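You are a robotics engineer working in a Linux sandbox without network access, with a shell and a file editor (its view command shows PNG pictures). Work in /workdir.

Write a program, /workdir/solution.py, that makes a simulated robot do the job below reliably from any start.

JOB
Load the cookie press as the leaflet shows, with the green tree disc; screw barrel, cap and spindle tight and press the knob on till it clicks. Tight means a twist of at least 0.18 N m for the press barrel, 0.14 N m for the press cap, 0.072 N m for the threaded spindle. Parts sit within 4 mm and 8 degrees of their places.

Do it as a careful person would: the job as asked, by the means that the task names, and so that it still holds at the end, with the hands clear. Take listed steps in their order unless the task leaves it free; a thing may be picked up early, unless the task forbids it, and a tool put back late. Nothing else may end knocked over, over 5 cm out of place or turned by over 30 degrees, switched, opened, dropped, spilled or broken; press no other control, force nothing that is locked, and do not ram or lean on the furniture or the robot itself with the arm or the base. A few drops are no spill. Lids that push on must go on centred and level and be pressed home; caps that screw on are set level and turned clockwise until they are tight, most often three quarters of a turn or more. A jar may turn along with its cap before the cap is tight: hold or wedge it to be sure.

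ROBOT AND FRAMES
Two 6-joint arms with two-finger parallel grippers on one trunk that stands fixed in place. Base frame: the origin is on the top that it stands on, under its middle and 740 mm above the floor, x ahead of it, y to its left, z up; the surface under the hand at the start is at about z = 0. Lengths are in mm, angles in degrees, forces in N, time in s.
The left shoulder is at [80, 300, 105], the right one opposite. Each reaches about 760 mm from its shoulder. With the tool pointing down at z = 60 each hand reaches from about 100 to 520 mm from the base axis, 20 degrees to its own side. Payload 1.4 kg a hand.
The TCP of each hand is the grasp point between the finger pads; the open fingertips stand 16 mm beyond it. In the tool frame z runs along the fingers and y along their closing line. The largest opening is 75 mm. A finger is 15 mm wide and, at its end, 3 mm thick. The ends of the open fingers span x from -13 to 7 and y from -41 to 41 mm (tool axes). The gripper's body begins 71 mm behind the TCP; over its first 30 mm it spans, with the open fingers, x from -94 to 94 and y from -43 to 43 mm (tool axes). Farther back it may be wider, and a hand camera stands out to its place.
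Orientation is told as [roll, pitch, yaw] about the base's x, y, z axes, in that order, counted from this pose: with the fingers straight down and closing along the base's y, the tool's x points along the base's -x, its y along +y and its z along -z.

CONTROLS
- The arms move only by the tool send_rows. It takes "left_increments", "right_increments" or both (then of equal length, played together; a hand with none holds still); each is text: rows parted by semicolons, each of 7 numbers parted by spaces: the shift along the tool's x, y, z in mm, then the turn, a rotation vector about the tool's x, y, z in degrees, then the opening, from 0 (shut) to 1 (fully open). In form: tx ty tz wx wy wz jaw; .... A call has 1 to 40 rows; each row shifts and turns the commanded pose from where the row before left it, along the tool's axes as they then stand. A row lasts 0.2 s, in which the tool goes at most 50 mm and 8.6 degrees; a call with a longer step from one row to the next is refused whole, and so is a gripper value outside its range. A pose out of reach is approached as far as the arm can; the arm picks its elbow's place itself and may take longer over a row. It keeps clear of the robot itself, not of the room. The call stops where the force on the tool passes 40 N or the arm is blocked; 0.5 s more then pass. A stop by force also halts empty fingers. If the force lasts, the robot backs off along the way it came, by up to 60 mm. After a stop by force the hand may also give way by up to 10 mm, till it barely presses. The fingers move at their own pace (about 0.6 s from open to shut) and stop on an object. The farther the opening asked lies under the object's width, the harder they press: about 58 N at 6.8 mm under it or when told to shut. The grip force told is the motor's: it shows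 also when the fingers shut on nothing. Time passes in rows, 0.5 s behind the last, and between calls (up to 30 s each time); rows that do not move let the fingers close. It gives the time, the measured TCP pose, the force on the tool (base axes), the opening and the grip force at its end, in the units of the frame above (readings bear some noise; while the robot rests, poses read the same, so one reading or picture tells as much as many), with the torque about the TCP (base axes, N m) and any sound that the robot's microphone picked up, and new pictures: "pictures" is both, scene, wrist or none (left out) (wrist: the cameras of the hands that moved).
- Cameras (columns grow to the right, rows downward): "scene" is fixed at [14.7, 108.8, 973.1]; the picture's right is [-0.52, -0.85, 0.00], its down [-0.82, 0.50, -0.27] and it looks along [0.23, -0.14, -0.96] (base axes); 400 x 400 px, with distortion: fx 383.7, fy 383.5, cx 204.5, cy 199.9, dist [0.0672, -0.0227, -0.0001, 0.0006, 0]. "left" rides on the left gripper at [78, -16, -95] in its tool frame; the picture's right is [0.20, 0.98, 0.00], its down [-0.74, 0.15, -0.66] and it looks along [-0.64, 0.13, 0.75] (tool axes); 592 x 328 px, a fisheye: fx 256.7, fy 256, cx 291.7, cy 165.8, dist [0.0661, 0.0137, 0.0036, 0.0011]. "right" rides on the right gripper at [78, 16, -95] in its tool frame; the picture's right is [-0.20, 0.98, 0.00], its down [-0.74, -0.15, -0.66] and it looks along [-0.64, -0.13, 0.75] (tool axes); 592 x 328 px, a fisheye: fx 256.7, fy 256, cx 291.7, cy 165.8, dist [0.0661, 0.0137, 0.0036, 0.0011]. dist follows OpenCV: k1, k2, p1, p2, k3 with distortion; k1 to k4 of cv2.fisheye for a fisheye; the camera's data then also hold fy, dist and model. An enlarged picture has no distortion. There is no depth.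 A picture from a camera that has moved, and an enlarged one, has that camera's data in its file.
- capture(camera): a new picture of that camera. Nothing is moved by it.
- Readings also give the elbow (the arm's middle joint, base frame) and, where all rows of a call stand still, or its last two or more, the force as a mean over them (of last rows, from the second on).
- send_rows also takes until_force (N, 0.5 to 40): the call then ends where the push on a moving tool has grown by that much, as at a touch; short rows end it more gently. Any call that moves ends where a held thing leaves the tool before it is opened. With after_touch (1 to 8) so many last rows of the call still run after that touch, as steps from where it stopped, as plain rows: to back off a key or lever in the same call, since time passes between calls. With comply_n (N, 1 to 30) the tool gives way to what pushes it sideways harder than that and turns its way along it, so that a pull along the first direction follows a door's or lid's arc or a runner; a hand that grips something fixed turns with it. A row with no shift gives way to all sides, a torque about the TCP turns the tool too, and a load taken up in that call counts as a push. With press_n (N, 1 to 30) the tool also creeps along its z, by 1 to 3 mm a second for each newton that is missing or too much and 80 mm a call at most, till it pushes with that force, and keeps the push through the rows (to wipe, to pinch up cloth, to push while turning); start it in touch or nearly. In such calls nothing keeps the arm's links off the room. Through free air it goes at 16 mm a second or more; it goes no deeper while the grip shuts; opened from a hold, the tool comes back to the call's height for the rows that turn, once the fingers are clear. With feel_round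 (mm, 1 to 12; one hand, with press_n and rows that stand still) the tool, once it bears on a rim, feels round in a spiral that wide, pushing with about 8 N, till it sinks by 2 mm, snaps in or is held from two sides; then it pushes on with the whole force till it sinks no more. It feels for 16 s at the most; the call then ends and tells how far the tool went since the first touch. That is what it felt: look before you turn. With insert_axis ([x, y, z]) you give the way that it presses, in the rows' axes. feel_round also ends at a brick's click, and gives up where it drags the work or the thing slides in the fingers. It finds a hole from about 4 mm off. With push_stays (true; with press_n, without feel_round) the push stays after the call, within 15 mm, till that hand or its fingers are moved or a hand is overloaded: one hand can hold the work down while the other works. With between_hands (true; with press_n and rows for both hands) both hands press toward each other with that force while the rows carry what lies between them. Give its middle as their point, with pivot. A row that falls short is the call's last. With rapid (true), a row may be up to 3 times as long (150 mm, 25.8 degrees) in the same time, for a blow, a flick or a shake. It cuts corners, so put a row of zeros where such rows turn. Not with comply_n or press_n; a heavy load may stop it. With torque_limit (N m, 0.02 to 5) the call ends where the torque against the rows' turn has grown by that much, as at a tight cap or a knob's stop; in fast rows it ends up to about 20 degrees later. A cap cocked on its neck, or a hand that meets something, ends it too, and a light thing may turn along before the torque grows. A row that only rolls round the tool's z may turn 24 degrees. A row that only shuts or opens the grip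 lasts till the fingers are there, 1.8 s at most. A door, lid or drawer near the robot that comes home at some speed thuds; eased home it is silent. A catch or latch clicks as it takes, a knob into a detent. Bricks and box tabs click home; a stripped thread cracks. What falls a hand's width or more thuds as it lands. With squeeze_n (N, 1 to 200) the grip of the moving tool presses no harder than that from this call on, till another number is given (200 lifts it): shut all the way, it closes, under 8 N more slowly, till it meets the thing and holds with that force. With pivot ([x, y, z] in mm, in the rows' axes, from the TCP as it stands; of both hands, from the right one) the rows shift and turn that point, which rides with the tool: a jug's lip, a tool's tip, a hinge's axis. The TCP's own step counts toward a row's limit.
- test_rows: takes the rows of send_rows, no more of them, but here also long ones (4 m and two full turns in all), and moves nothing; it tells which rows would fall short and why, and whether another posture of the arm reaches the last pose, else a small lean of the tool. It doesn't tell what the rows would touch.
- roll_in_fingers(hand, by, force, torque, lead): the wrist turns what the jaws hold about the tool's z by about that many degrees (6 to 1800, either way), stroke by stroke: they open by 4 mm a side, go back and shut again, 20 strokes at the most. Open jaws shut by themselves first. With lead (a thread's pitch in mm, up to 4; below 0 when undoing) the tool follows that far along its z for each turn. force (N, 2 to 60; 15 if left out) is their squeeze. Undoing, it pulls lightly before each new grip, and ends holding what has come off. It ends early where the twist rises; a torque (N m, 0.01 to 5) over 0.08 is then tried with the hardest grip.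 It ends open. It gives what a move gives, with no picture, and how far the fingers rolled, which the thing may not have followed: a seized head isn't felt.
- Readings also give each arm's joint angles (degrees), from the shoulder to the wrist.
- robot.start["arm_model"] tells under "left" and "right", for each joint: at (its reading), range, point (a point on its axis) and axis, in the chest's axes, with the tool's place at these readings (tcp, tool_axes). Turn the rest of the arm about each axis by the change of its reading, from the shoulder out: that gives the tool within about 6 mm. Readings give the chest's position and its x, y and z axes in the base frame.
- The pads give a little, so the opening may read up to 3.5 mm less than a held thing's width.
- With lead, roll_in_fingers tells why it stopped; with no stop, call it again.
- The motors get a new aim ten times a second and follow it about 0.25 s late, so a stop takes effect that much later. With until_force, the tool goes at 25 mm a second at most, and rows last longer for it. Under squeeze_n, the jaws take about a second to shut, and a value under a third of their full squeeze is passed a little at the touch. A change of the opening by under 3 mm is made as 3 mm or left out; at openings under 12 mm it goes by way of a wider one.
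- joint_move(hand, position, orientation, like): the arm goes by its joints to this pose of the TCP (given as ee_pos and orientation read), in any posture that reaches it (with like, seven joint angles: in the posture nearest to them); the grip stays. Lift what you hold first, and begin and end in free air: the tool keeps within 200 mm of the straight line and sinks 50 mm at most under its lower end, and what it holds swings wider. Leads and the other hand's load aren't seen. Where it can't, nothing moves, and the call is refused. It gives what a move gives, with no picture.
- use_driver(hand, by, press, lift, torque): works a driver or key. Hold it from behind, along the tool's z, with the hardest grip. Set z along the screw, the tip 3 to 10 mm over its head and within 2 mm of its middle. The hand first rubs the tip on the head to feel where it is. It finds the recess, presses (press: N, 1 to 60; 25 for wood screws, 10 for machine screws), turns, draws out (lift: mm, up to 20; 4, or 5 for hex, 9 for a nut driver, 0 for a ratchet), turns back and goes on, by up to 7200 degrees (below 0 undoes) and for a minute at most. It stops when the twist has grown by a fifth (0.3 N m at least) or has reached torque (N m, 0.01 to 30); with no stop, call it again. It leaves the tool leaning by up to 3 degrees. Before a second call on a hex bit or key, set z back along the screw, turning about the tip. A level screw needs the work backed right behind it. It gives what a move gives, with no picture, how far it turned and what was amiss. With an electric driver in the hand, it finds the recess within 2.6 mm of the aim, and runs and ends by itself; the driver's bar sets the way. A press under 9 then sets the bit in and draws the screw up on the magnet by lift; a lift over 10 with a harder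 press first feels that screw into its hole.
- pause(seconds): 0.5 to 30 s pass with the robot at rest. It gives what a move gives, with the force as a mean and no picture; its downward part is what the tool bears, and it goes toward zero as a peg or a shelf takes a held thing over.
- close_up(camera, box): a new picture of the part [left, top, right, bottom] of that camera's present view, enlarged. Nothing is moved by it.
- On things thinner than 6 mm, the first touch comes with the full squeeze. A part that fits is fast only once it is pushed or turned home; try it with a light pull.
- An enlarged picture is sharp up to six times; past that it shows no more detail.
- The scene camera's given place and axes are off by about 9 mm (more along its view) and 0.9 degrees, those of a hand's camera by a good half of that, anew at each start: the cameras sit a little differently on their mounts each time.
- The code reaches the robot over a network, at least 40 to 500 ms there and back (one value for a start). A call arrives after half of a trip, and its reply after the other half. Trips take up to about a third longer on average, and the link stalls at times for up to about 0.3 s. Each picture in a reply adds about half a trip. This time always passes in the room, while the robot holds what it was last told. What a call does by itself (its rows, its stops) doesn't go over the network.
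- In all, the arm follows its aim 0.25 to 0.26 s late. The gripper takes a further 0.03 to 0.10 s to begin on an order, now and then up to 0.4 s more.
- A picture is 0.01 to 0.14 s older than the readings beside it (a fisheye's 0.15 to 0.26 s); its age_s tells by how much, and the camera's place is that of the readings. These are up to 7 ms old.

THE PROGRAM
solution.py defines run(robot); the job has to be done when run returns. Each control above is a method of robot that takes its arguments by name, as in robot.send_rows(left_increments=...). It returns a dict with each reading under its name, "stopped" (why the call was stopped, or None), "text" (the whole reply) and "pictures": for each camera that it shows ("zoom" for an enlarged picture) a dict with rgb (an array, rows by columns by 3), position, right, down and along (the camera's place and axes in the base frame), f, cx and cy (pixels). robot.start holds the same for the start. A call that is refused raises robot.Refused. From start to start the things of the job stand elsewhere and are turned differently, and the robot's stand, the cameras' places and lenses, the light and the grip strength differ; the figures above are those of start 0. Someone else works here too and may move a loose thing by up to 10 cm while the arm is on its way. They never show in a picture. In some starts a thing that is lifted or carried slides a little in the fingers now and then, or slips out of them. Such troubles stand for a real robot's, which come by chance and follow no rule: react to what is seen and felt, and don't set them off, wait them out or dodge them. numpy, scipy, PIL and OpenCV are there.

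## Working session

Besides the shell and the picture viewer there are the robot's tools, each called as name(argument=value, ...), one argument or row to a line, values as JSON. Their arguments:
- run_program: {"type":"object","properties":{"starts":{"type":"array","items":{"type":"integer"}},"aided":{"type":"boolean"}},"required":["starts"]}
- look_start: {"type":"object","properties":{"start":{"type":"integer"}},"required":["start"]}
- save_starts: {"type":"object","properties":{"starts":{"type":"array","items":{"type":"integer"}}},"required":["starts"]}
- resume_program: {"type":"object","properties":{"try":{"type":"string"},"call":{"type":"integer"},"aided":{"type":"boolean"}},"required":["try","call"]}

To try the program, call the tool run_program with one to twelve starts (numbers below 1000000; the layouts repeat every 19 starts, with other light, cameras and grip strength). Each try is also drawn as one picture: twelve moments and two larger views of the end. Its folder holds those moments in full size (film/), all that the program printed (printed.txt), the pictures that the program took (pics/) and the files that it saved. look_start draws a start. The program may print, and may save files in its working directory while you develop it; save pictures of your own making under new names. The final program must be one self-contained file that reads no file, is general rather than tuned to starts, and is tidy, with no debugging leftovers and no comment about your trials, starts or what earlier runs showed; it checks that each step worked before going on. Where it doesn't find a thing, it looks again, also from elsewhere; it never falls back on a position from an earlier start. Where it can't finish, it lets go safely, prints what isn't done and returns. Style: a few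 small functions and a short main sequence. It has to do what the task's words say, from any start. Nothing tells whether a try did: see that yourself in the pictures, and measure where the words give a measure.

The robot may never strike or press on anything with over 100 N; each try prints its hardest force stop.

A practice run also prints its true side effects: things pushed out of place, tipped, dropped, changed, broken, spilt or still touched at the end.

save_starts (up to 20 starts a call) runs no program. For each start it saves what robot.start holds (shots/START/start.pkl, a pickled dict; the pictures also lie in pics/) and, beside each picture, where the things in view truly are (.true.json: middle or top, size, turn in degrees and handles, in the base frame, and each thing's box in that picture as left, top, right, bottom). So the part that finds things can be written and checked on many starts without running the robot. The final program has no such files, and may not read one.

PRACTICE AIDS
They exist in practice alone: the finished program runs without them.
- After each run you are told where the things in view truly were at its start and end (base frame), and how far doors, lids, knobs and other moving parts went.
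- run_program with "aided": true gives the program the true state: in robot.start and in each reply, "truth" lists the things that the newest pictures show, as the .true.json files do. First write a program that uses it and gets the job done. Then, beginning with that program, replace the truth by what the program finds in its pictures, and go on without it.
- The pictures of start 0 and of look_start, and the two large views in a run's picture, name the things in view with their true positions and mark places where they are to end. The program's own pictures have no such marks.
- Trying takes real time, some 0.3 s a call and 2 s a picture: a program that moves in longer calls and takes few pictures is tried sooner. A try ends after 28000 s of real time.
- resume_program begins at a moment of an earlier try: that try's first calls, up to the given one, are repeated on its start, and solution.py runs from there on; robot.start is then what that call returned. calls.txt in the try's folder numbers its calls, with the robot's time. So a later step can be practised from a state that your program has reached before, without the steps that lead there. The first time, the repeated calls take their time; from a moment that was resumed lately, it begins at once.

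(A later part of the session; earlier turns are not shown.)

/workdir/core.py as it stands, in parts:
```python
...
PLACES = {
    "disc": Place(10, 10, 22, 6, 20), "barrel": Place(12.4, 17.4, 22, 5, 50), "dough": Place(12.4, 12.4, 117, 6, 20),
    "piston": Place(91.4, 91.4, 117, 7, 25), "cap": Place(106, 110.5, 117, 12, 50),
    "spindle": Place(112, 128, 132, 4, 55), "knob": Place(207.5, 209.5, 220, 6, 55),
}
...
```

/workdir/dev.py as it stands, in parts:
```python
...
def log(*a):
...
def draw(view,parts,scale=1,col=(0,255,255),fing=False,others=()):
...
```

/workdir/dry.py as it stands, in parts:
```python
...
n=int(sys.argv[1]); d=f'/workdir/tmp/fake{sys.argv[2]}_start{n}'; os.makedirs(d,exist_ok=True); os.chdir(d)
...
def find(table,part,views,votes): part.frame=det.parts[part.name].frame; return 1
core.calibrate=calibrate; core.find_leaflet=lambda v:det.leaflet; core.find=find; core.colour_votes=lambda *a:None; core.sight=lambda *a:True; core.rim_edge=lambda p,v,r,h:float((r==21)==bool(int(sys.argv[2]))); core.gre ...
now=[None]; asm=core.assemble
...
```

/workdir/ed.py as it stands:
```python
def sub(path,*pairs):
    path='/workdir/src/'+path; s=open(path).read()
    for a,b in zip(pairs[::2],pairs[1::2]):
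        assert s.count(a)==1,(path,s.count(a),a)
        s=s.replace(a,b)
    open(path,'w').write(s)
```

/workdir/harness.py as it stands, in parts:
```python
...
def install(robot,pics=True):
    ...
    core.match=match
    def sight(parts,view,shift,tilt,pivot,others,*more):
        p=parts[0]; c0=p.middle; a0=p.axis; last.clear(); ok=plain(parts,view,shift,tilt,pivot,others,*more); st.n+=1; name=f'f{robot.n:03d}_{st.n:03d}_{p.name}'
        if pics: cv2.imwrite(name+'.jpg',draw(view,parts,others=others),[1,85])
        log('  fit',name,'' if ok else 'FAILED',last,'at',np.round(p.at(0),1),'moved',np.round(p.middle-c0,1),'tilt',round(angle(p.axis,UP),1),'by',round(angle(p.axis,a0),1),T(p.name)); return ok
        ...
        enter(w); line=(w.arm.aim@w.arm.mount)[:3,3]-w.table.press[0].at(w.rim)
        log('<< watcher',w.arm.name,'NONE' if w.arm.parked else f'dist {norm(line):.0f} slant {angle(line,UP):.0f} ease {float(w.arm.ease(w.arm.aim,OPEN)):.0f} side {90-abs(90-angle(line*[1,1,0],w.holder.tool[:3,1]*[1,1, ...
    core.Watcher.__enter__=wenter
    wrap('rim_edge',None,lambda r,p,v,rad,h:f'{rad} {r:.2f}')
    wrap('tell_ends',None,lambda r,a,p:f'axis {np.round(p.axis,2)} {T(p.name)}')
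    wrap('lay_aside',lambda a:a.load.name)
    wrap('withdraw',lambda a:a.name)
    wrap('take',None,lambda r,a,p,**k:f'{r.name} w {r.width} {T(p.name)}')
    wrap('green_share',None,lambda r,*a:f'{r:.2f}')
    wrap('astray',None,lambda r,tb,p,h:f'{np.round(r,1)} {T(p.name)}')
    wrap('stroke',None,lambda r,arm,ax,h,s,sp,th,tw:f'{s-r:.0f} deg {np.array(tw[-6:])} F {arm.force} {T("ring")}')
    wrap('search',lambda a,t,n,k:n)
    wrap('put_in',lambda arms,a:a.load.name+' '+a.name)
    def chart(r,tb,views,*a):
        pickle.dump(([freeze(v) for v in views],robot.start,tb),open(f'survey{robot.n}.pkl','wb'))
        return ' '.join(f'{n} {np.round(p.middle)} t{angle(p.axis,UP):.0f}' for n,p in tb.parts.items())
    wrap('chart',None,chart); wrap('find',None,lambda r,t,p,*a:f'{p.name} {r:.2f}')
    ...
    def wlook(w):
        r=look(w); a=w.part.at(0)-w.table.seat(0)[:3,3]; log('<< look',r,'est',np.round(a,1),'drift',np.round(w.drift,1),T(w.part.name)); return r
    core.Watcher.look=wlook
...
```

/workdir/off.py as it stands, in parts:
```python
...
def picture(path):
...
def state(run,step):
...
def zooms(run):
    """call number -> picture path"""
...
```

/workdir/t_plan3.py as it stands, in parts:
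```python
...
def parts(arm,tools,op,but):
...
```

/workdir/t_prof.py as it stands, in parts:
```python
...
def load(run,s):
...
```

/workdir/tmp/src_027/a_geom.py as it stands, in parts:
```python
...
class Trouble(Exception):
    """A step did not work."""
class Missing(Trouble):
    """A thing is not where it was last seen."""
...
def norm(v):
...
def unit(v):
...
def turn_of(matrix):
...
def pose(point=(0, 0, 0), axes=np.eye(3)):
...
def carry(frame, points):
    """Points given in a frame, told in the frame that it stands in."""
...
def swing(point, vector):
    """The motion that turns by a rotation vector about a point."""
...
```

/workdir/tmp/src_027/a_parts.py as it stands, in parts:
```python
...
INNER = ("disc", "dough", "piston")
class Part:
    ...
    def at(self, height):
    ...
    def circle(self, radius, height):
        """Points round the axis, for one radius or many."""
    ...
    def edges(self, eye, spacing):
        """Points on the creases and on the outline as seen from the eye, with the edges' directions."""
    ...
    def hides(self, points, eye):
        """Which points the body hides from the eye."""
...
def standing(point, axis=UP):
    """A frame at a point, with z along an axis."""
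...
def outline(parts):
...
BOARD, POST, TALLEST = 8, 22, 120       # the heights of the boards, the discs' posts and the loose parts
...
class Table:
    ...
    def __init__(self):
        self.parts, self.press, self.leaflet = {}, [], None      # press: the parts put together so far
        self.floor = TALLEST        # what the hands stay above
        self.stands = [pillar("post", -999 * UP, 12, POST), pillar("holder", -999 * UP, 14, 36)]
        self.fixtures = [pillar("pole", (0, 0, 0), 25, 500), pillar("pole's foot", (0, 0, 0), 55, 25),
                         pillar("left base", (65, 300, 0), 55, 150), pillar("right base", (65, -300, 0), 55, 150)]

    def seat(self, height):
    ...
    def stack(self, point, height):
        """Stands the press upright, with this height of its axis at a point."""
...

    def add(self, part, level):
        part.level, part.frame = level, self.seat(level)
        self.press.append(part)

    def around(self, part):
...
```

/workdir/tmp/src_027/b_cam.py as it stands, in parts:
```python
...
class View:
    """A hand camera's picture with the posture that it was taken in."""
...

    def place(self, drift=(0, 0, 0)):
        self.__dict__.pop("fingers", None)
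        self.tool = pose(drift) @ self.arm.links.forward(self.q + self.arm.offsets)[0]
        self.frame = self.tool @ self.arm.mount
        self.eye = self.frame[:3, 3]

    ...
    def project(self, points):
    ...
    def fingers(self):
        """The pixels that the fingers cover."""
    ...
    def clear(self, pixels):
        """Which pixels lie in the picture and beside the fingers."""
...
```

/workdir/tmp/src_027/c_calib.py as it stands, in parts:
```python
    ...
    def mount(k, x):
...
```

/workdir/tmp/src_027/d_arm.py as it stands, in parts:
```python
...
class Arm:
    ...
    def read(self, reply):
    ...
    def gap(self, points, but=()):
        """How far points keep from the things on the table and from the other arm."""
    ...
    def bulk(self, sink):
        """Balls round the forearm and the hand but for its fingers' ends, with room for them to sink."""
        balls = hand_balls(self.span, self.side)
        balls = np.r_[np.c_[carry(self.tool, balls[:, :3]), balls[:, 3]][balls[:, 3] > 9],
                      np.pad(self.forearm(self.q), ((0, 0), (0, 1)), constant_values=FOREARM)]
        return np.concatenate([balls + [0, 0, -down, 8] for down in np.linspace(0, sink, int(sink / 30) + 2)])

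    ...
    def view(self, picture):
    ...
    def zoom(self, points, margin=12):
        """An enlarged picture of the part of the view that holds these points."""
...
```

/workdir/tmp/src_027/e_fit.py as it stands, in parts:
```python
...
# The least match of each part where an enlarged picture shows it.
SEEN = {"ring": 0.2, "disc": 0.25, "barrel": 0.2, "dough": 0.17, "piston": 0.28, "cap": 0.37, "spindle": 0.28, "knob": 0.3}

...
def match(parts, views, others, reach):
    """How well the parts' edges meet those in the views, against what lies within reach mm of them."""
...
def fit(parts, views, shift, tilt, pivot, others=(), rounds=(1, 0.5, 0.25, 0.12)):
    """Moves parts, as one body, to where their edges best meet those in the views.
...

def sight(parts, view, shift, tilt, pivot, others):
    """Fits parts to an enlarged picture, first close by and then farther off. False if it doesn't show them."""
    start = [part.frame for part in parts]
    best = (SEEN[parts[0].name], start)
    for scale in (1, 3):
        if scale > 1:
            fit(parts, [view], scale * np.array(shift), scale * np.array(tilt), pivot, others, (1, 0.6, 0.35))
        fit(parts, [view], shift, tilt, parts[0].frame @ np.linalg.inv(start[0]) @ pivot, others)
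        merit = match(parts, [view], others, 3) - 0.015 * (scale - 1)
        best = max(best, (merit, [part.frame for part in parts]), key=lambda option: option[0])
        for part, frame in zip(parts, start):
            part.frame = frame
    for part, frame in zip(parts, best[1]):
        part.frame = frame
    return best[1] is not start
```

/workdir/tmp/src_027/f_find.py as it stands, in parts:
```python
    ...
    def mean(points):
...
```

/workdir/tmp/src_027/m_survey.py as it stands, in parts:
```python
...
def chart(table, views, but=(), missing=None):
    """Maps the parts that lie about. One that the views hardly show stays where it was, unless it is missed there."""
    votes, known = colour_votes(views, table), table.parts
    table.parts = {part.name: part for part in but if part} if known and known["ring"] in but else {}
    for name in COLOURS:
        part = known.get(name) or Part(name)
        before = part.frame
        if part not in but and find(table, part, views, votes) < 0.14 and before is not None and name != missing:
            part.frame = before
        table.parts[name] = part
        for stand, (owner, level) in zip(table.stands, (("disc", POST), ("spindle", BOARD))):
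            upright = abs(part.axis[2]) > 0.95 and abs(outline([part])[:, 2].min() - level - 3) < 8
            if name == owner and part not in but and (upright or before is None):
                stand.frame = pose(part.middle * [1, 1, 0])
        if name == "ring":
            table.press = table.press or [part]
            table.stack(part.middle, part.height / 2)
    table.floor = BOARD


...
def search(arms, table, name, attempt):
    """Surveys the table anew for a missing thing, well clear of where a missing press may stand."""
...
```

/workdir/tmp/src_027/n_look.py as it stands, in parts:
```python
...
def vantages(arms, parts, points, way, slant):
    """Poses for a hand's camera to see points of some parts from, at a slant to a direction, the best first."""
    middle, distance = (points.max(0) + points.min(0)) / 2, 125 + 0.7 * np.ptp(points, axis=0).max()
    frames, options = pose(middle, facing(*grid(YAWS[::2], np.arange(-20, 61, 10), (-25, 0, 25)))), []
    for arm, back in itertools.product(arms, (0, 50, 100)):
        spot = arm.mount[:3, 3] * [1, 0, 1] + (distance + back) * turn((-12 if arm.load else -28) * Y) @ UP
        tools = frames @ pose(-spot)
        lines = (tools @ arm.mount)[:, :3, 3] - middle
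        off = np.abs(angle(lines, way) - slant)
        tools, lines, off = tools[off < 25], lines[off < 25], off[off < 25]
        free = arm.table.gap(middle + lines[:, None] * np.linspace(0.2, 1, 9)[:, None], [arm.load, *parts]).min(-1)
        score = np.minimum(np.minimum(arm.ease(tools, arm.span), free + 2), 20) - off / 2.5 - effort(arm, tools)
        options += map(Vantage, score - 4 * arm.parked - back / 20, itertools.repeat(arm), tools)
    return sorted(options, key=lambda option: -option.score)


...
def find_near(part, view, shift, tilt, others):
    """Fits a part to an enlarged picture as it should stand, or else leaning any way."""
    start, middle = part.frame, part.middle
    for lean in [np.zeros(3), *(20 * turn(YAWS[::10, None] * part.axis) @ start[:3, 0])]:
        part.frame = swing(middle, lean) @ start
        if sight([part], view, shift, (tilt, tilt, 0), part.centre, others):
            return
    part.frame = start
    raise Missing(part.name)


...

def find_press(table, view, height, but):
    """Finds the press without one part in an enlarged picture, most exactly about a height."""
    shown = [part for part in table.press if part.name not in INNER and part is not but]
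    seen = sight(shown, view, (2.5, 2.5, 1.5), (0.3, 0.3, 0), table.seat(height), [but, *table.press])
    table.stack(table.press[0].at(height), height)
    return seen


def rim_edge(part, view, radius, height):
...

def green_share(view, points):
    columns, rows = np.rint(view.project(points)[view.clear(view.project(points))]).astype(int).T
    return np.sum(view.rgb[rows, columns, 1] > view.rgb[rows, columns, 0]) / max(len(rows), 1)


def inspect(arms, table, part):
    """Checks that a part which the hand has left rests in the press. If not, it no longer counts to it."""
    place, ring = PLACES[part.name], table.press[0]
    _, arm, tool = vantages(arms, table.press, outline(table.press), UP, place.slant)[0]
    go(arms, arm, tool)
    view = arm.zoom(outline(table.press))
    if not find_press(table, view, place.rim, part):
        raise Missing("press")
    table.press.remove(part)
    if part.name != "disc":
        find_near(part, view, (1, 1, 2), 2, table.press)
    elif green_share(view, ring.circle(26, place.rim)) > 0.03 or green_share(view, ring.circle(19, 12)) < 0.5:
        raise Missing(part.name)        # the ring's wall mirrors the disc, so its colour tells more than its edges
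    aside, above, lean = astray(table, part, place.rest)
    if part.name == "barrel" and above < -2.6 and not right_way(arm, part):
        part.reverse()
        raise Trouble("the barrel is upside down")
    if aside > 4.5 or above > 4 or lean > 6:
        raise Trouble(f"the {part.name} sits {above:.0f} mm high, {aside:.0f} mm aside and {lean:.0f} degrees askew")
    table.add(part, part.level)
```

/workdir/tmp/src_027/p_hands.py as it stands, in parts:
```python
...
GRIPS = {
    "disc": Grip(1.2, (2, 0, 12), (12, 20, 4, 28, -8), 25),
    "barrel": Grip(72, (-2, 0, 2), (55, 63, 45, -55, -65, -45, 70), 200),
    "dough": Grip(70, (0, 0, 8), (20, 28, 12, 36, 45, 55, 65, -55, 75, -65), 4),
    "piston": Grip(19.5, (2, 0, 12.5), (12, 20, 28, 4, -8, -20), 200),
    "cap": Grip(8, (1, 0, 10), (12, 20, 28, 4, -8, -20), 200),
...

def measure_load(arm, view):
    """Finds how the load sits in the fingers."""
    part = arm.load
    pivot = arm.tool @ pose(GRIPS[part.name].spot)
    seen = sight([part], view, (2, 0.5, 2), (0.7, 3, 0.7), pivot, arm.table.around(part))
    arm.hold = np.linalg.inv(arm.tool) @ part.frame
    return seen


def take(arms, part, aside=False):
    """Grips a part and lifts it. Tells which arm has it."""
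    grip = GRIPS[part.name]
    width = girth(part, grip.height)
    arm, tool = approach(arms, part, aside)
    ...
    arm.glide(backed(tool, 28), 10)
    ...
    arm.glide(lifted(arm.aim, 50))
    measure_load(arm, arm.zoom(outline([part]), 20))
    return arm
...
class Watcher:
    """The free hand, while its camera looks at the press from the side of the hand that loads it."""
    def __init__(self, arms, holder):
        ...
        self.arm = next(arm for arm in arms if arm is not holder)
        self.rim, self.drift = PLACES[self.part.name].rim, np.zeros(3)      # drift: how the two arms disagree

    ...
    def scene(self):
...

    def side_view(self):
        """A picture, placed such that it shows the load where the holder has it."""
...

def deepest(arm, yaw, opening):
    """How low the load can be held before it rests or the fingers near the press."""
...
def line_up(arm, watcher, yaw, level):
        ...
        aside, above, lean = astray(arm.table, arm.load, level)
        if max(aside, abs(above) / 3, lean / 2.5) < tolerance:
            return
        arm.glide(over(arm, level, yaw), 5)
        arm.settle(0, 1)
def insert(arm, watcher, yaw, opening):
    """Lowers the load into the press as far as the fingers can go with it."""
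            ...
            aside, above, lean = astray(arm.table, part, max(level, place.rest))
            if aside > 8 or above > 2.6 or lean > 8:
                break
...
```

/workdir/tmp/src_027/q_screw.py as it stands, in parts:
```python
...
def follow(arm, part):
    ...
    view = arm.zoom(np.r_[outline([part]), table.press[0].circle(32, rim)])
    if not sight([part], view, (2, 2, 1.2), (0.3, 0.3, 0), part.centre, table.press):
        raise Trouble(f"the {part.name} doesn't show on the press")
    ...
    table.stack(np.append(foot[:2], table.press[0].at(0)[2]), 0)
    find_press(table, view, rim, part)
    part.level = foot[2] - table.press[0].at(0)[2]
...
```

View /workdir/tmp/m.png

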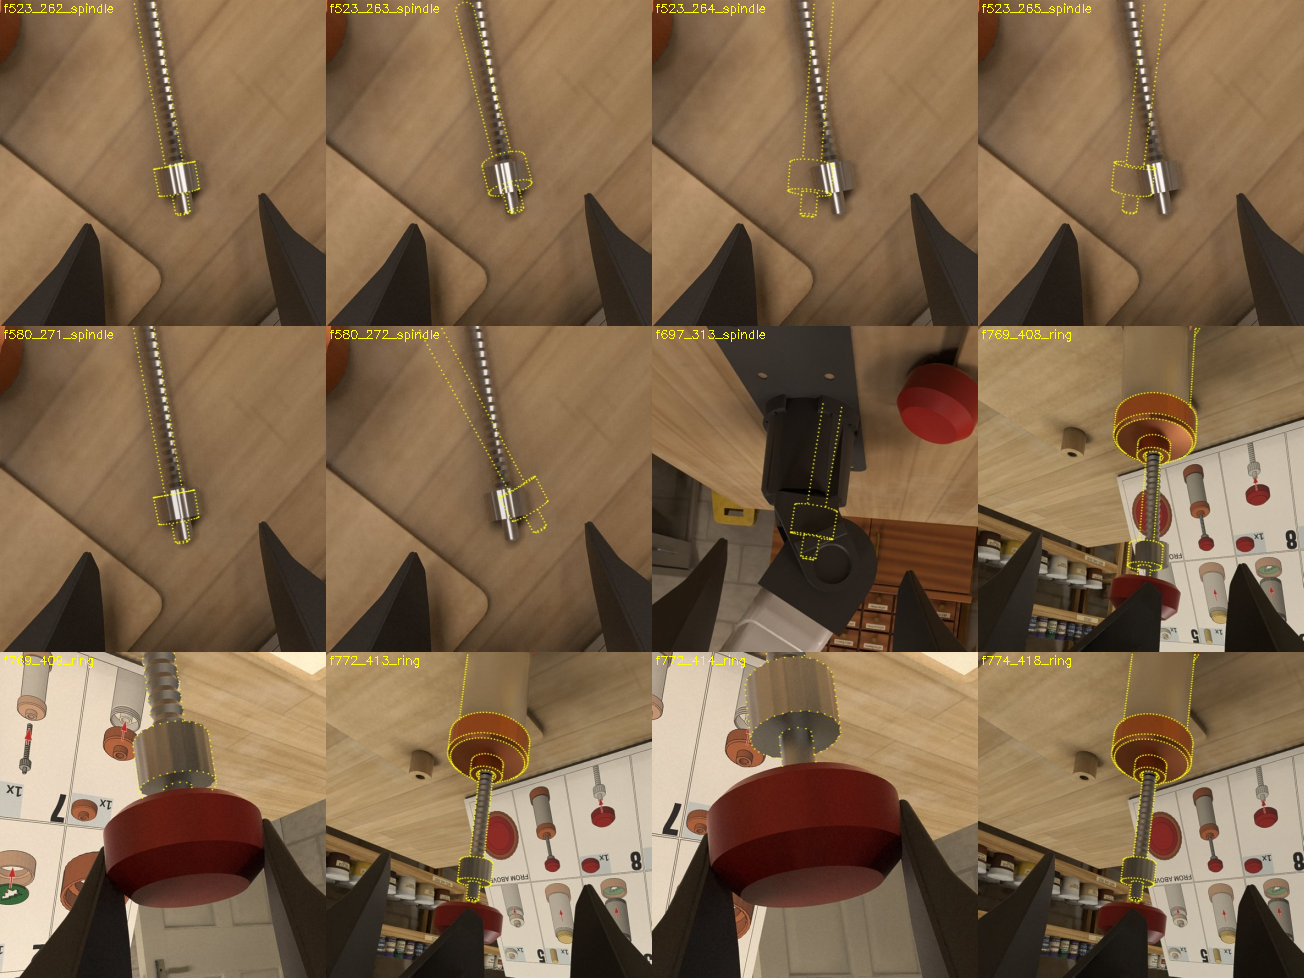

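```bash
cd /workdir; python - <<'E'
from ed import sub
import re
s=open('src/e_fit.py').read()
a=s.index('def sight(')
s=s[:a]+'''def sight(parts, views, shift, tilt, pivot, others):
    """Fits parts to enlarged pictures, first close by and then farther off. False if these don't show them."""
    start = [part.frame for part in parts]
    best, carried = (SEEN[parts[0].name], start), np.linalg.inv(start[0]) @ pivot
    for scale in (1, 3):
        if scale > 1:
            fit(parts, views, scale * np.array(shift), scale * np.array(tilt), pivot, others, (1, 0.6, 0.35))
        fit(parts, views, shift, tilt, parts[0].frame @ carried, others)
        gone = np.linalg.solve(pivot, parts[0].frame @ carried)[:3, 3]
        merit = match(parts, views, others, 3) - 0.01 * norm(gone / shift) - 0.005 * (scale - 1)
        best = max(best, (merit, [part.frame for part in parts]), key=lambda option: option[0])
        for part, frame in zip(parts, start):
            part.frame = frame
    for part, frame in zip(parts, best[1]):
        part.frame = frame
    return best[1] is not start


'''
s=s.replace('''SEEN = {"ring": 0.2, "disc": 0.25, "barrel": 0.2, "dough": 0.17, "piston": 0.28, "cap": 0.37, "spindle": 0.28, "knob": 0.3}''',
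'''SEEN = {"ring": 0.18, "disc": 0.23, "barrel": 0.18, "dough": 0.27, "piston": 0.26, "cap": 0.33, "spindle": 0.18,
        "knob": 0.24}''')
open('src/e_fit.py','w').write(s)
sub('b_cam.py','''    def place(self, drift=(0, 0, 0)):
        self.__dict__.pop("fingers", None)
        self.tool = pose(drift) @ self.arm''','''    def place(self, drift=np.eye(4)):
        self.__dict__.pop("fingers", None)
        self.tool = drift @ self.arm''')
sub('a_parts.py','''        self.floor = TALLEST        # what the hands stay above
''','''        self.floor = TALLEST        # what the hands stay above
        self.top = 0.0              # the table's height under the press, as surveyed
''','''    def add(self, part, level):''','''    def shell(self, but):
        """The parts of the press that show from outside, without one."""
        return [part for part in self.press if part.name not in INNER and part is not but]

    def add(self, part, level):''')
sub('m_survey.py','''            table.stack(part.middle, part.height / 2)
''','''            table.stack(part.middle, part.height / 2)
            table.top = part.at(0)[2]
''')
sub('n_look.py','''        if sight([part], view, shift, (tilt, tilt, 0), part.centre, others):''','''        if sight([part], [view], shift, (tilt, tilt, 0), pose(middle, start[:3, :3]), others):''',
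'''def find_press(table, view, height, but):
    """Finds the press without one part in an enlarged picture, most exactly about a height."""
    shown = [part for part in table.press if part.name not in INNER and part is not but]
    seen = sight(shown, view, (2.5, 2.5, 1.5), (0.3, 0.3, 0), table.seat(height), [but, *table.press])
''','''def find_press(table, views, height, but):
    """Finds the press without one part in enlarged pictures, most exactly about a height."""
    table.stack(np.append(table.press[0].at(0)[:2], table.top), 0)
    seen = sight(table.shell(but), views, (2.5, 2.5, 1.2), (0.4, 0.4, 0), table.seat(height), [but, *table.press])
''','find_press(table, view, place.rim, part)','find_press(table, [view], place.rim, part)')
sub('q_screw.py','sight([part], view, (2, 2, 1.2)','sight([part], [view], (2, 2, 1.2)','find_press(table, view, rim, part)','find_press(table, [view], rim, part)')
s=open('src/p_hands.py').read()
a=s.index('def measure_load('); b=s.index('def take(')
s=s[:a]+'''def measure_load(arm, views):
    """Finds how the load sits in the fingers, between which it may have slid or swung."""
    part, start, pivot = arm.load, arm.load.frame, arm.tool @ pose(GRIPS[arm.load.name].spot)
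    for swung in (0, 20, -20, 40, -40):
        part.frame = swing(pivot[:3, 3], swung * pivot[:3, 1]) @ start
        if sight([part], views, (2, 0.5, 2), (0.7, 3, 0.7), pivot, arm.table.around(part)):
            arm.hold = np.linalg.inv(arm.tool) @ part.frame
            return True
    part.frame = start
    return False


'''+s[b:]
s=s.replace('measure_load(arm, arm.zoom(outline([part]), 20))','measure_load(arm, [arm.zoom(outline([part]), 20)])')
a=s.index('    def side_view(self):'); b=s.index('def deepest(')
s=s[:a]+'''    def register(self, view, parts, point, shift, tilt):
        """Places the watcher's picture such that it shows parts where the holder has them."""
        start, pivot = [part.frame for part in parts], standing(point, unit(view.eye - point))
        seen = sight(parts, [view], shift, tilt, pivot, [self.part, *self.table.press])
        self.drift = start[0] @ np.linalg.inv(parts[0].frame) @ self.drift
        for part, frame in zip(parts, start):
            part.frame = frame
        view.place(self.drift)
        return seen

    def look(self):
        """Finds the load in the fingers and the press as it stands to the load. Tells whether the press shows."""
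        table, part, ring = self.table, self.part, self.table.press[0]
        views = [self.holder.zoom(np.r_[outline([part]), ring.circle(32, self.rim)])]
        if not self.arm.parked:
            side = self.arm.zoom(carry(np.linalg.inv(self.drift), self.scene()), 20)
            side.other = self.holder
            side.place(self.drift)
            if self.register(side, table.shell(part), ring.at(self.rim), 3, 0.5):
                views.append(side)
        if not measure_load(self.holder, views):
            raise Trouble(f"the {part.name} doesn't show in the fingers")
        for side in views[1:]:
            self.register(side, [part], part.at(0), (1.5, 1.5, 0.3), 0.2)
        return find_press(table, views, self.rim, part)


'''+s[b:]
s=s.replace('PLACES[self.part.name].rim, np.zeros(3)      # drift','PLACES[self.part.name].rim, np.eye(4)       # drift')
open('src/p_hands.py','w').write(s)
s=open('harness.py').read()
s=s.replace("def sight(parts,view,shift,tilt,pivot,others,*more):","def sight(parts,views,shift,tilt,pivot,others,*more):").replace("ok=plain(parts,view,shift","ok=plain(parts,views,shift").replace("draw(view,parts,others=others)","np.hstack([draw(v,parts,others=others) for v in views])")
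s=s.replace("np.round(w.drift,1)","np.round(carry(w.drift,w.part.at(0))-w.part.at(0),1)")
open('harness.py','w').write(s)
E
sh build.sh; cat > t_look.py <<'E'
"""python t_look.py RUN_startN [parts] : replays the recorded looks through the present Watcher.look"""
from off import *
import re,harness
H=dict(disc=1.2,barrel=52.5,dough=39.5,piston=11.5,cap=13,spindle=54,knob=10.5); num=lambda s:np.array(s.split(),float)
run=sys.argv[1]; Z=zooms(run); L=open(f'/workdir/runs/{run}/log.txt').read().split('\n'); sessions=[]; width={'l':75,'r':75}; fits=[]
for l in L:
    m=re.match(r' #\d+ \S+ (\w) .* w (\S+)',l)
    if m: width[m[1]]=float(m[2])
    if l.startswith('>> put_in'): sessions.append((l.split()[3],l.split()[4],[])); fits=[]
    m=re.match(r'  fit f(\d+)_\d+_(\w+) .*? at \[(.*?)\] moved \[(.*?)\]',l)
    if m: fits.append((int(m[1]),num(m[3]),num(m[4])))
    if l.startswith('<< watcher'): fits=[]
    m=re.match(r'<< look (\w+) est \[(.*?)\] drift \[(.*?)\] \| T \[(.*?)\] t(\d+)',l)
    if m: sessions[-1][2].append((sorted({f[0] for f in fits}),fits[0][1],dict(width),num(m[4]),num(m[2]),int(m[5]))); fits=[]
os.makedirs('/workdir/tmp/look',exist_ok=True); os.chdir('/workdir/tmp/look'); dev_log=open(run+'.txt','w')
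import dev; dev.F=dev_log; rb=types.SimpleNamespace(n=0,truth={}); harness.install(rb,'-p' in sys.argv); done=set()
for name,hand,looks in sessions:
    if name in done or len(sys.argv)>2 and sys.argv[2]!='all' and name not in sys.argv[2].split(','): continue
    done.add(name); arms,tb=state(run,name); tb.top=state(run,'disc')[1].press[0].at(0)[2]; h=arms[hand=='right']; o=arms[hand=='left']; part=tb.parts[name]; out=[]
    for k,(calls,foot,w,true,old,tilt) in enumerate(looks[:8]):
        if len(calls)==1: calls=[calls[0]-1,calls[0]]
        own,side=picture(Z[calls[0]]),picture(Z[calls[1]]); rb.n=calls[1]
        for a,p in ((h,own),(o,side)): a.width=w[a.name[0]]; a.parked=False; a.view(p); a.zoom=lambda *_,a=a,p=p:a.view(p)
        if k==0:
            part.frame=pose(foot,turn_of(np.eye(3)) is None or np.eye(3)); h.load=part; h.hold=np.linalg.inv(h.tool)@part.frame; W=Watcher(arms,h)
            if name=='dough': part.dent=(1-h.width/38.5)*h.tool[:3,1]
        try: ok=W.look()
        except Trouble as t: out.append('LOST'); continue
        e=part.middle-tb.seat(0)[:3,3]-true; eo=old+[0,0,H[name]]-true
        out.append(f"{'' if ok else 'X'}{np.hypot(*e[:2]):.1f}/{e[2]:.0f}({np.hypot(*eo[:2]):.0f})")
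    print(run[4:],name,f'top {tb.top:.1f} z {tb.seat(0)[2,3]:.1f}',*out,flush=True)
E
export OMP_NUM_THREADS=1; time (printf "%s\n" 0 3 7 6 1 10 | timeout 570 xargs -P2 -I{} python t_look.py 027_start{} all -p | sort -k2,2 -s)
```

```text
start3 barrel top 0.1 z 2.0 1.2/-1(3) 1.2/-0(1) 0.9/-1(1) 1.5/0(2) 1.6/-3(2)
start0 barrel top 0.9 z 2.6 1.4/-0(0) 1.3/-0(1) 1.2/-1(1) 1.5/-0(1) 1.1/-0(2) 1.5/-1(2)
start7 barrel top 0.6 z 2.9 2.4/-3(4) 3.7/-3(2) 1.0/-2(1) 1.4/-2(2) 0.9/-2(2) 2.4/-2(3) 0.6/1(2) 0.8/0(2)
start6 barrel top -0.4 z 3.4 1.3/-1(1) 2.6/-2(2) 1.5/-0(1) 1.8/-1(1) 3.6/-4(1)
start1 barrel top -0.8 z 2.5 1.0/-0(1) 0.9/-0(1) 1.5/-1(1) 1.2/-1(2)
start10 barrel top 3.6 z 5.5 0.9/-0(4) 0.3/-1(1) 0.2/-0(0) 0.2/-0(0) 0.6/-1(2) 0.2/-0(1) 1.0/-3(1)
start3 cap top 0.1 z 1.1 0.8/-1(1) 0.4/-0(1) 0.1/-1(1) 0.4/-1(1) 0.8/-0(1)
start0 cap top 0.9 z 2.1 0.1/-1(0) 0.8/-1(1) 1.4/-2(3)
start7 cap top 0.6 z 2.9 0.9/-1(1) 0.7/-1(1) 0.9/-0(2)
start6 cap top -0.4 z 1.8 1.0/-1(1) 0.6/-1(0) 0.3/-0(0) 1.4/0(1) 0.2/-1(2)
start3 disc top 0.1 z 0.8 1.0/-1(1) 0.8/-0(1) 0.2/0(0)
start0 disc top 0.9 z 1.9 1.4/-1(1) 1.0/-0(1) 0.9/0(1)
start7 disc top 0.6 z 1.8 0.8/-0(0) 0.4/0(0) 1.2/0(1) 0.8/-1(1)
start6 disc top -0.4 z 1.4 0.5/0(0) 0.3/-0(0) 0.7/-0(1) 0.4/0(0) 1.5/-0(1) 0.9/-0(1) 0.1/1(1)
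start1 disc top -0.8 z 0.5 0.5/-1(0) 1.2/-1(1) 0.2/0(1) 1.0/-0(1) 0.8/-1(0)
start10 disc top 3.6 z 3.8 0.6/-0(3) 0.5/0(0) 1.0/0(1) 0.5/0(0) 0.8/-1(1) 0.3/-0(1) 0.3/-0(0)
start3 dough top 0.1 z 2.7 1.0/-1(18) 0.6/-2(25)
start0 dough top 0.9 z 4.7 1.0/-1(1) 0.9/-1(1) 1.1/-2(1) 0.2/-1(1) 0.3/-1(0) 0.2/-1(1) 0.7/-2(1) 1.2/-1(2)
start7 dough top 0.6 z 3.7 1.0/-0(1) 0.6/-1(1) 0.9/-1(1) 1.3/-1(1) 0.8/-1(1) 1.0/-1(1)
start6 dough top -0.4 z 2.9 1.7/-2(1) 1.0/-1(1) 1.8/-1(1) 2.0/-2(1) 0.8/-1(1) 0.6/-0(1) 0.6/-0(0) 0.4/-2(0)
start1 dough top -0.8 z 1.3 0.1/-0(0) 0.6/-1(1) 0.8/-1(1) 0.4/-1(1) 0.3/-1(1) 1.2/-1(1)
start10 dough top 3.6 z 5.8 2.8/-0(1) 0.9/-1(1) 1.2/-1(2) 1.3/-1(1) 1.3/-1(1) 2.0/-1(1) 1.2/-1(2) 0.9/-2(1)
start3 knob top 0.1 z 0.9 1.1/0(1) 0.5/0(1) 0.3/0(1) 1.4/-1(13) 0.9/-0(1) 1.0/0(1) 0.2/1(0) 0.9/1(1)
start0 knob top 0.9 z -1.4 4.0/1(0) 1.9/1(2) 3.5/1(3) 2.3/1(2) 2.4/1(2) 1.2/-0(1) 5.2/1(7) 0.7/0(1)
start7 knob top 0.6 z 1.8 0.7/-0(1) 0.9/-0(1) 0.6/-0(17) 0.3/0(0) 0.2/0(0) 1.0/1(1) 0.9/0(1) 0.9/0(1)
start6 knob top -0.4 z 1.4 1.1/-0(1) 1.0/1(1) 0.9/0(1) 1.4/-0(1) 0.7/-0(1)
start3 piston top 0.1 z 2.6 1.0/-2(1) 1.7/-1(1) 1.0/-1(1) 0.6/-1(0) 0.7/-1(0) 0.2/-0(1) 1.2/-2(1)
start0 piston top 0.9 z 2.9 0.9/-0(1) 0.6/-1(0) 1.7/0(1) 1.2/0(0)
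start7 piston top 0.6 z 2.7 0.1/-1(1) 0.4/-1(1) 0.3/-1(0) 0.7/-1(1)
start6 piston top -0.4 z 0.9 0.9/-2(1) 0.2/-1(0) 0.7/-0(1) 0.7/-1(1) 0.6/-0(0) 0.6/-0(2)
start3 spindle top 0.1 z -0.6 1.8/0(21) 1.4/2(2) 1.5/1(3) 1.4/1(3) 1.3/2(1) 1.2/2(18) 0.6/2(1) 0.3/2(1)
start0 spindle top 0.9 z 2.0 2.7/-1(25) 3.3/1(17) 3.0/0(4) 3.4/1(6) 2.7/-0(5) 2.8/-1(8) 1.1/-1(5) 1.0/-1(3)
start7 spindle top 0.6 z 2.7 1.7/2(3) 1.8/1(2) 3.3/0(2) 3.3/-1(3)
start6 spindle top -0.4 z 2.3 2.1/2(2) 2.2/1(3) 0.7/-1(1) 1.7/-0(2) 1.6/-2(2) 2.7/-3(1) 2.0/-1(1) 1.8/-1(2)
real	7m2.895s
user	12m34.430s
sys	0m1.755s
```

```bash
cd /workdir/tmp/look; grep -A6 "fit f\(401\|417\)_" 027_start0.txt | head -12 | cut -c1-150; grep "knob\|look" 027_start0.txt | tail -24 | head -9 | cut -c1-150; ls | grep -c jpg; ls f417* f10[0-9][0-9]* | tr '\n' ' '
```

```text
  fit f401_097_ring  [0.41, 0.41] at [178.4 -63.5   7.2] moved [-3.6 -0.8  1.9] tilt 1.5 by 1.5 
  fit f401_098_spindle  [0.35, 0.38] at [184.4 -68.1 160. ] moved [ 0.  -3.3  0.4] tilt 3.0 by 3.0 
  fit f401_099_spindle  [0.29, 0.29] at [184.2 -67.9 158.9] moved [-0.6 -0.1 -1.1] tilt 2.9 by 0.4 
  fit f401_100_ring  [0.44, 0.44] at [182.7 -65.9   2.5] moved [ 0.5 -3.   1.6] tilt 1.1 by 1.1 
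<< look True est [  1.5  -4.8 157.5] drift [ 0.2  0.9 -0.6] 
  fit f405_101_ring  [0.41, 0.41] at [183.4 -66.8   1.9] moved [ 0.5 -3.2 -0.6] tilt 0.9 by 0.9 
  fit f405_102_spindle  [0.4, 0.41] at [171.  -43.5 148.7] moved [0.2 1.2 0.5] tilt 0.7 by 2.2 
  fit f405_103_spindle  [0.33, 0.32] at [171.7 -44.3 150.6] moved [ 0.3 -1.   1.9] tilt 0.8 by 0.4 
  fit f405_104_ring  [0.44, 0.44] at [181.1 -62.6   1.5] moved [-1.8  0.8  0.6] tilt 0.6 by 0.6 
<< look True est [-10.6  17.9 147.2] drift [-0.8  2.6 -1.9] 
--
  fit f417_113_ring  [0.43, 0.43] at [182.2 -62.9   2. ] moved [-0.6 -0.3  0.2] tilt 0.2 by 0.2 
  fit f1038_130_knob  [0.52, 0.52] at [182.8 -61.2 244.4] moved [ 0.6 -0.6  1.3] tilt 3.3 by 3.3 
  fit f1038_131_knob  [0.41, 0.42] at [181.8 -62.6 244.2] moved [-0.9 -1.4 -0.1] tilt 3.2 by 0.2 
<< look True est [ -2.8  -1.7 242.2] drift [ 2.2 -0.3 -0.1] 
  fit f1042_134_knob  [0.57, 0.58] at [182.4 -58.4 228.8] moved [ 0.1 -0.1  0.6] tilt 1.0 by 1.1 
  fit f1042_135_knob  [0.5, 0.5] at [182.9 -58.3 228.9] moved [0.5 0.2 0.1] tilt 1.0 by 0.1 
<< look True est [ -2.8   1.2 226.8] drift [ 1.7 -0.1  0.1] 
  fit f1046_138_knob  [0.6, 0.59] at [180.5 -58.7 228.9] moved [-0.1  0.  -0.1] tilt 0.6 by 0.5 
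  fit f1046_139_knob  [0.51, 0.52] at [180.7 -58.8 229. ] moved [ 0.2 -0.1  0.1] tilt 0.7 by 0.1 
<< look True est [ -4.3   0.7 226.9] drift [1.5 0.2 0. ] 
761
f1038_129_ring.jpg f1038_130_knob.jpg f1038_131_knob.jpg f1038_132_ring.jpg f1042_133_ring.jpg f1042_134_knob.jpg f1042_135_knob.jpg f1042_136_ring.jpg f1046_137_ring.jpg f1046_138_knob.jpg f1046_139_knob.jpg f1046_140_ring.jpg f1050_141_ring.jpg f1050_142_knob.jpg f1050_143_knob.jpg f1050_144_ring.jpg f1054_145_ring.jpg f1054_146_knob.jpg f1054_147_knob.jpg f1054_148_ring.jpg f1058_149_ring.jpg f1058_150_knob.jpg f1058_151_knob.jpg f1058_152_ring.jpg f1061_153_ring.jpg f1061_154_knob.jpg f1061_155_knob.jpg f1061_156_ring.jpg f1064_157_ring.jpg f1064_158_knob.jpg f1064_159_knob.jpg f1064_160_ring.jpg f417_113_ring.jpg f417_114_spindle.jpg f417_115_spindle.jpg f417_116_ring.jpg 
```

```bash
cd /workdir/tmp/look; python ../../mont.py ../m.png 2 0.6 f1046_138* f1046_140* f1038_130* f1038_132* f417_114* f417_116*; python ../../mont.py ../m2.png 2 1 f1046_137* f417_113*
```

```text
(no output)
```

View /workdir/tmp/m.png

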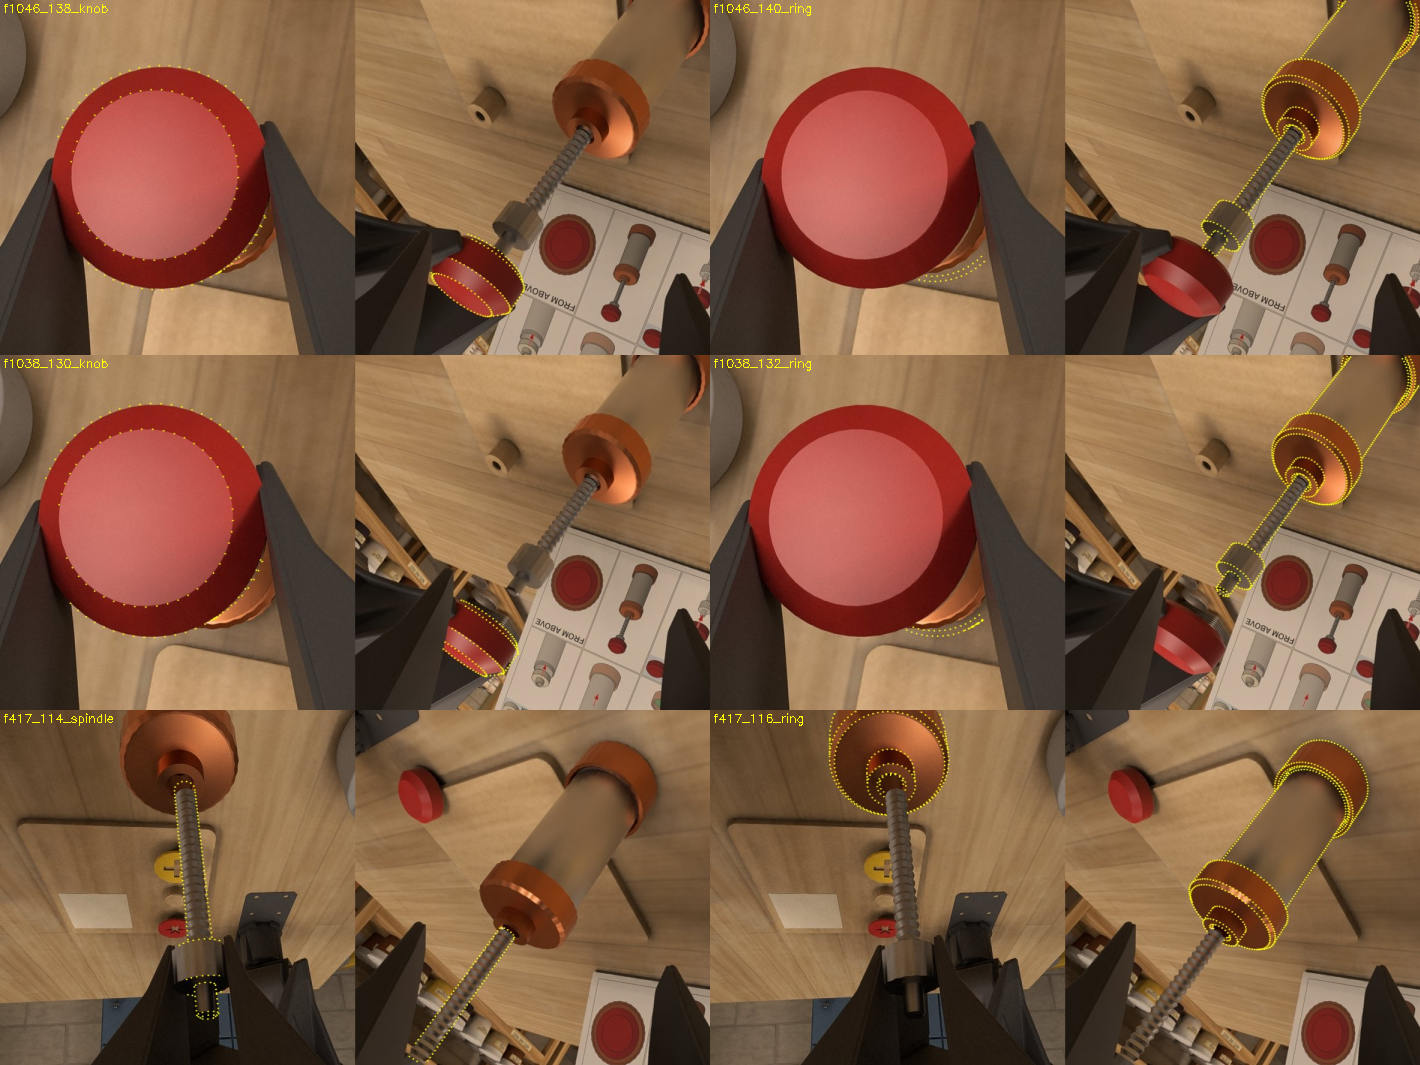

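```bash
cd /workdir; python - <<'E'
from ed import sub
sub('n_look.py','''        spot = arm.mount[:3, 3] * [1, 0, 1]''','''        view = View(arm, arm.lens)
        spot = arm.mount[:3, 3] * [1, 0, 1]''',
'''        options += map(Vantage, score - 4''','''        score -= 25 * (1 - view.clear(view.project(carry(view.tool @ np.linalg.inv(tools), points[::4]))).mean(-1))
        options += map(Vantage, score - 4''',
'''        if sight([part], [view], shift, (tilt, tilt, 0), pose(middle, start[:3, :3]), others):
            return
''','''        if sight([part], [view], shift, tilt, pose(middle), others) and not any(
                np.mean(other.gap(outline([part])) < -1) > 0.2 or other.encloses(part.middle) for other in others):
            return
''')
E
sed -n '/^def find_near/,/^def find_press/p' src/n_look.py
```

```text
def find_near(part, view, shift, tilt, others):
    """Fits a part to an enlarged picture as it should stand, or else leaning any way."""
    start, middle = part.frame, part.middle
    for lean in [np.zeros(3), *(20 * turn(YAWS[::10, None] * part.axis) @ start[:3, 0])]:
        part.frame = swing(middle, lean) @ start
        if sight([part], [view], shift, tilt, pose(middle), others) and not any(
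                np.mean(other.gap(outline([part])) < -1) > 0.2 or other.encloses(part.middle) for other in others):
            return
    part.frame = start
    raise Missing(part.name)


def find_exactly(arm, part):
    find_near(part, arm.zoom(outline([part]), 30), 3, 3, arm.table.around(part))


def find_press(table, views, height, but):
```

```bash
cd /workdir; python - <<'E'
from ed import sub
sub('n_look.py','''others) and not any(
                np.mean(other.gap(outline([part])) < -1) > 0.2 or other.encloses(part.middle) for other in others):
''','''others):
''','30), 3, 3, arm.table','30), (3, 3, 1.8), 3, arm.table',
'''    table.stack(table.press[0].at(height), height)
    return seen
''','''    table.stack(table.press[0].at(height), height)
    table.top += 0.2 * np.clip(table.press[0].at(0)[2] - table.top, -2, 2)
    return seen
''')
s=open('src/n_look.py').read()
a=s.index('def green_share('); b=s.index('def inspect(')
s=s[:a]+'''def colours(view, points):
    """The red, green and blue of those points that lie in the picture and beside the fingers."""
    columns, rows = np.rint(view.project(points)[view.clear(view.project(points))]).astype(int).T
    return view.rgb[rows, columns].T


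def colour_shows(view, part, press):
    """Whether the disc or the dough lies in the press. The walls mirror them, so colour tells more than edges."""
    if part.name == "disc":
        rim, floor = (colours(view, press[0].circle(*circle)) for circle in ((26, 22), (19, 12)))
        return np.sum(rim[1] > rim[0]) <= 0.03 * rim.shape[1] and np.sum(floor[1] > floor[0]) > floor.shape[1] / 2
    top = part.circle(np.array([5, 10, 15]), part.height).reshape(-1, 3)
    red = colours(view, top[~press[-1].hides(top, view.eye)])[0]
    return np.sum(red > 0.55 * np.median(view.rgb[..., 0])) > 0.7 * len(red)


'''+s[b:]
s=s.replace('''    place, ring = PLACES[part.name], table.press[0]
    _, arm''','''    place = PLACES[part.name]
    _, arm''').replace('''    if part.name != "disc":
        find_near(part, view, (1, 1, 2), 2, table.press)
    elif green_share(view, ring.circle(26, place.rim)) > 0.03 or green_share(view, ring.circle(19, 12)) < 0.5:
        raise Missing(part.name)        # the ring's wall mirrors the disc, so its colour tells more than its edges
''','''    if part.name not in ("disc", "dough"):
        find_near(part, view, (1, 1, 2), 0.5 if part.name in INNER else 2, table.press)
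    elif not colour_shows(view, part, table.press):
        raise Missing(part.name)
''')
open('src/n_look.py','w').write(s)
sub('p_hands.py','part.at(0), (1.5, 1.5, 0.3), 0.2)','part.at(0), 1.5, 0.2)',
'if aside > 8 or above > 2.6 or lean > 8:','if aside > 8 or above + min(aside, 2) > 4.3 or lean > 8:',
'''        if max(aside, abs(above) / 3, lean / 2.5) < tolerance:
            return
''','''        if lean > 10:
            raise Trouble(f"the {arm.load.name} has swung in the fingers")
        if max(aside, abs(above) / 3, lean / 2.5) < tolerance:
            return
''')
sub('d_arm.py','balls + [0, 0, -down, 8]','balls + [0, 0, -down, 14]')
E
sed -i "s/wrap('green_share',None,lambda r,\*a:f'{r:.2f}')/wrap('colour_shows',None,lambda r,*a:r)/" harness.py
sed -i "s/core.green_share=lambda v,p:float(np.ptp(p\[:,0\])<45)/core.colour_shows=lambda *a:True/" dry.py
sh build.sh; cat > tmp/t_dough.py <<'E'
import sys; sys.path.insert(0,'/workdir')
from off import *
import re
for f in sorted(glob.glob('/workdir/runs/02[57]_start*/at_dough.pkl')):
    run=f.split('/')[-2]; L=open(f'/workdir/runs/{run}/log.txt').read(); Z=zooms(run); arms,tb=state(run,'dough'); tb.top=tb.press[0].at(0)[2]
    L=L[L.index('DOUGH'):]; L=L[L.index('put_in'):]; 
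    m=re.search(r'<< vantages? (\w+) score \S+\n(?: #.*\n)+  fit f(\d+)_\d+_ring',L)
    if not m: continue
    a=arms[m[1]=='right']; a.width=75; v=a.view(picture(Z[int(m[2])])); d=tb.parts['dough']; tb.add(d,12.4); ok=find_press(tb,[v],117,d); tb.press.remove(d)
    top=d.circle(np.array([5,10,15]),d.height).reshape(-1,3); red=colours(v,top[~tb.press[-1].hides(top,v.eye)])[0]
    print(run,ok,len(red),np.percentile(red,[10,30,50])/np.median(v.rgb[...,0]),colour_shows(v,d,tb.press))
E
OMP_NUM_THREADS=1 python tmp/t_dough.py
```

```text
025_start1 True 159 [0.96 0.99 1.01] True
025_start10 True 159 [0.85 0.89 0.91] True
025_start18 True 161 [0.84 0.93 0.94] True
025_start5 True 151 [0.93 0.98 0.98] True
025_start7 True 161 [0.93 0.98 0.99] True
027_start0 True 158 [0.85 0.88 0.89] True
027_start1 True 159 [0.98 1.03 1.03] True
027_start10 True 159 [0.9  0.92 0.93] True
027_start3 True 159 [0.95 1.   1.01] True
027_start6 True 161 [0.92 0.93 0.96] True
027_start7 True 161 [0.93 0.98 0.99] True
```

```bash
cd /workdir; export OMP_NUM_THREADS=1; printf "%s\n" 9 12 | timeout 570 xargs -P2 -I{} sh -c 'python dry.py {} 1 > tmp/dry{}.txt 2>&1'; for i in 9 12; do tail -n 2 tmp/dry$i.txt | cut -c1-360;  done
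```

```text
The press is loaded, tight and has its knob on.
9 536 calls 917 s cpu 56 views 16 l16.0/12 l3.1/-65 l16.0/-100A l3.2/-65 l16.0/20 r15.5/20 r16.0/12 r16.0/30 l14.5/28 | l12:150 r12:138 r30:78 | r264/78/15/39 r248/58/26/23 r294/74/26/20 l278/76/26/25 l280/75/26/37 l251/76/25/37 r243/89/26/33
The press is loaded, tight and has its knob on.
12 508 calls 864 s cpu 53 views 16 l16.0/12 r9.3/70 r9.3/70 l15.5/28 r15.3/12 r16.0/12 r16.0/30 r14.4/35 | r12:150 r12:150 r30:84 | r265/68/20/19 l254/55/21/6 r295/64/21/12 l273/67/26/1 l275/67/26/1 l249/66/21/43 l232/79/26/7
```

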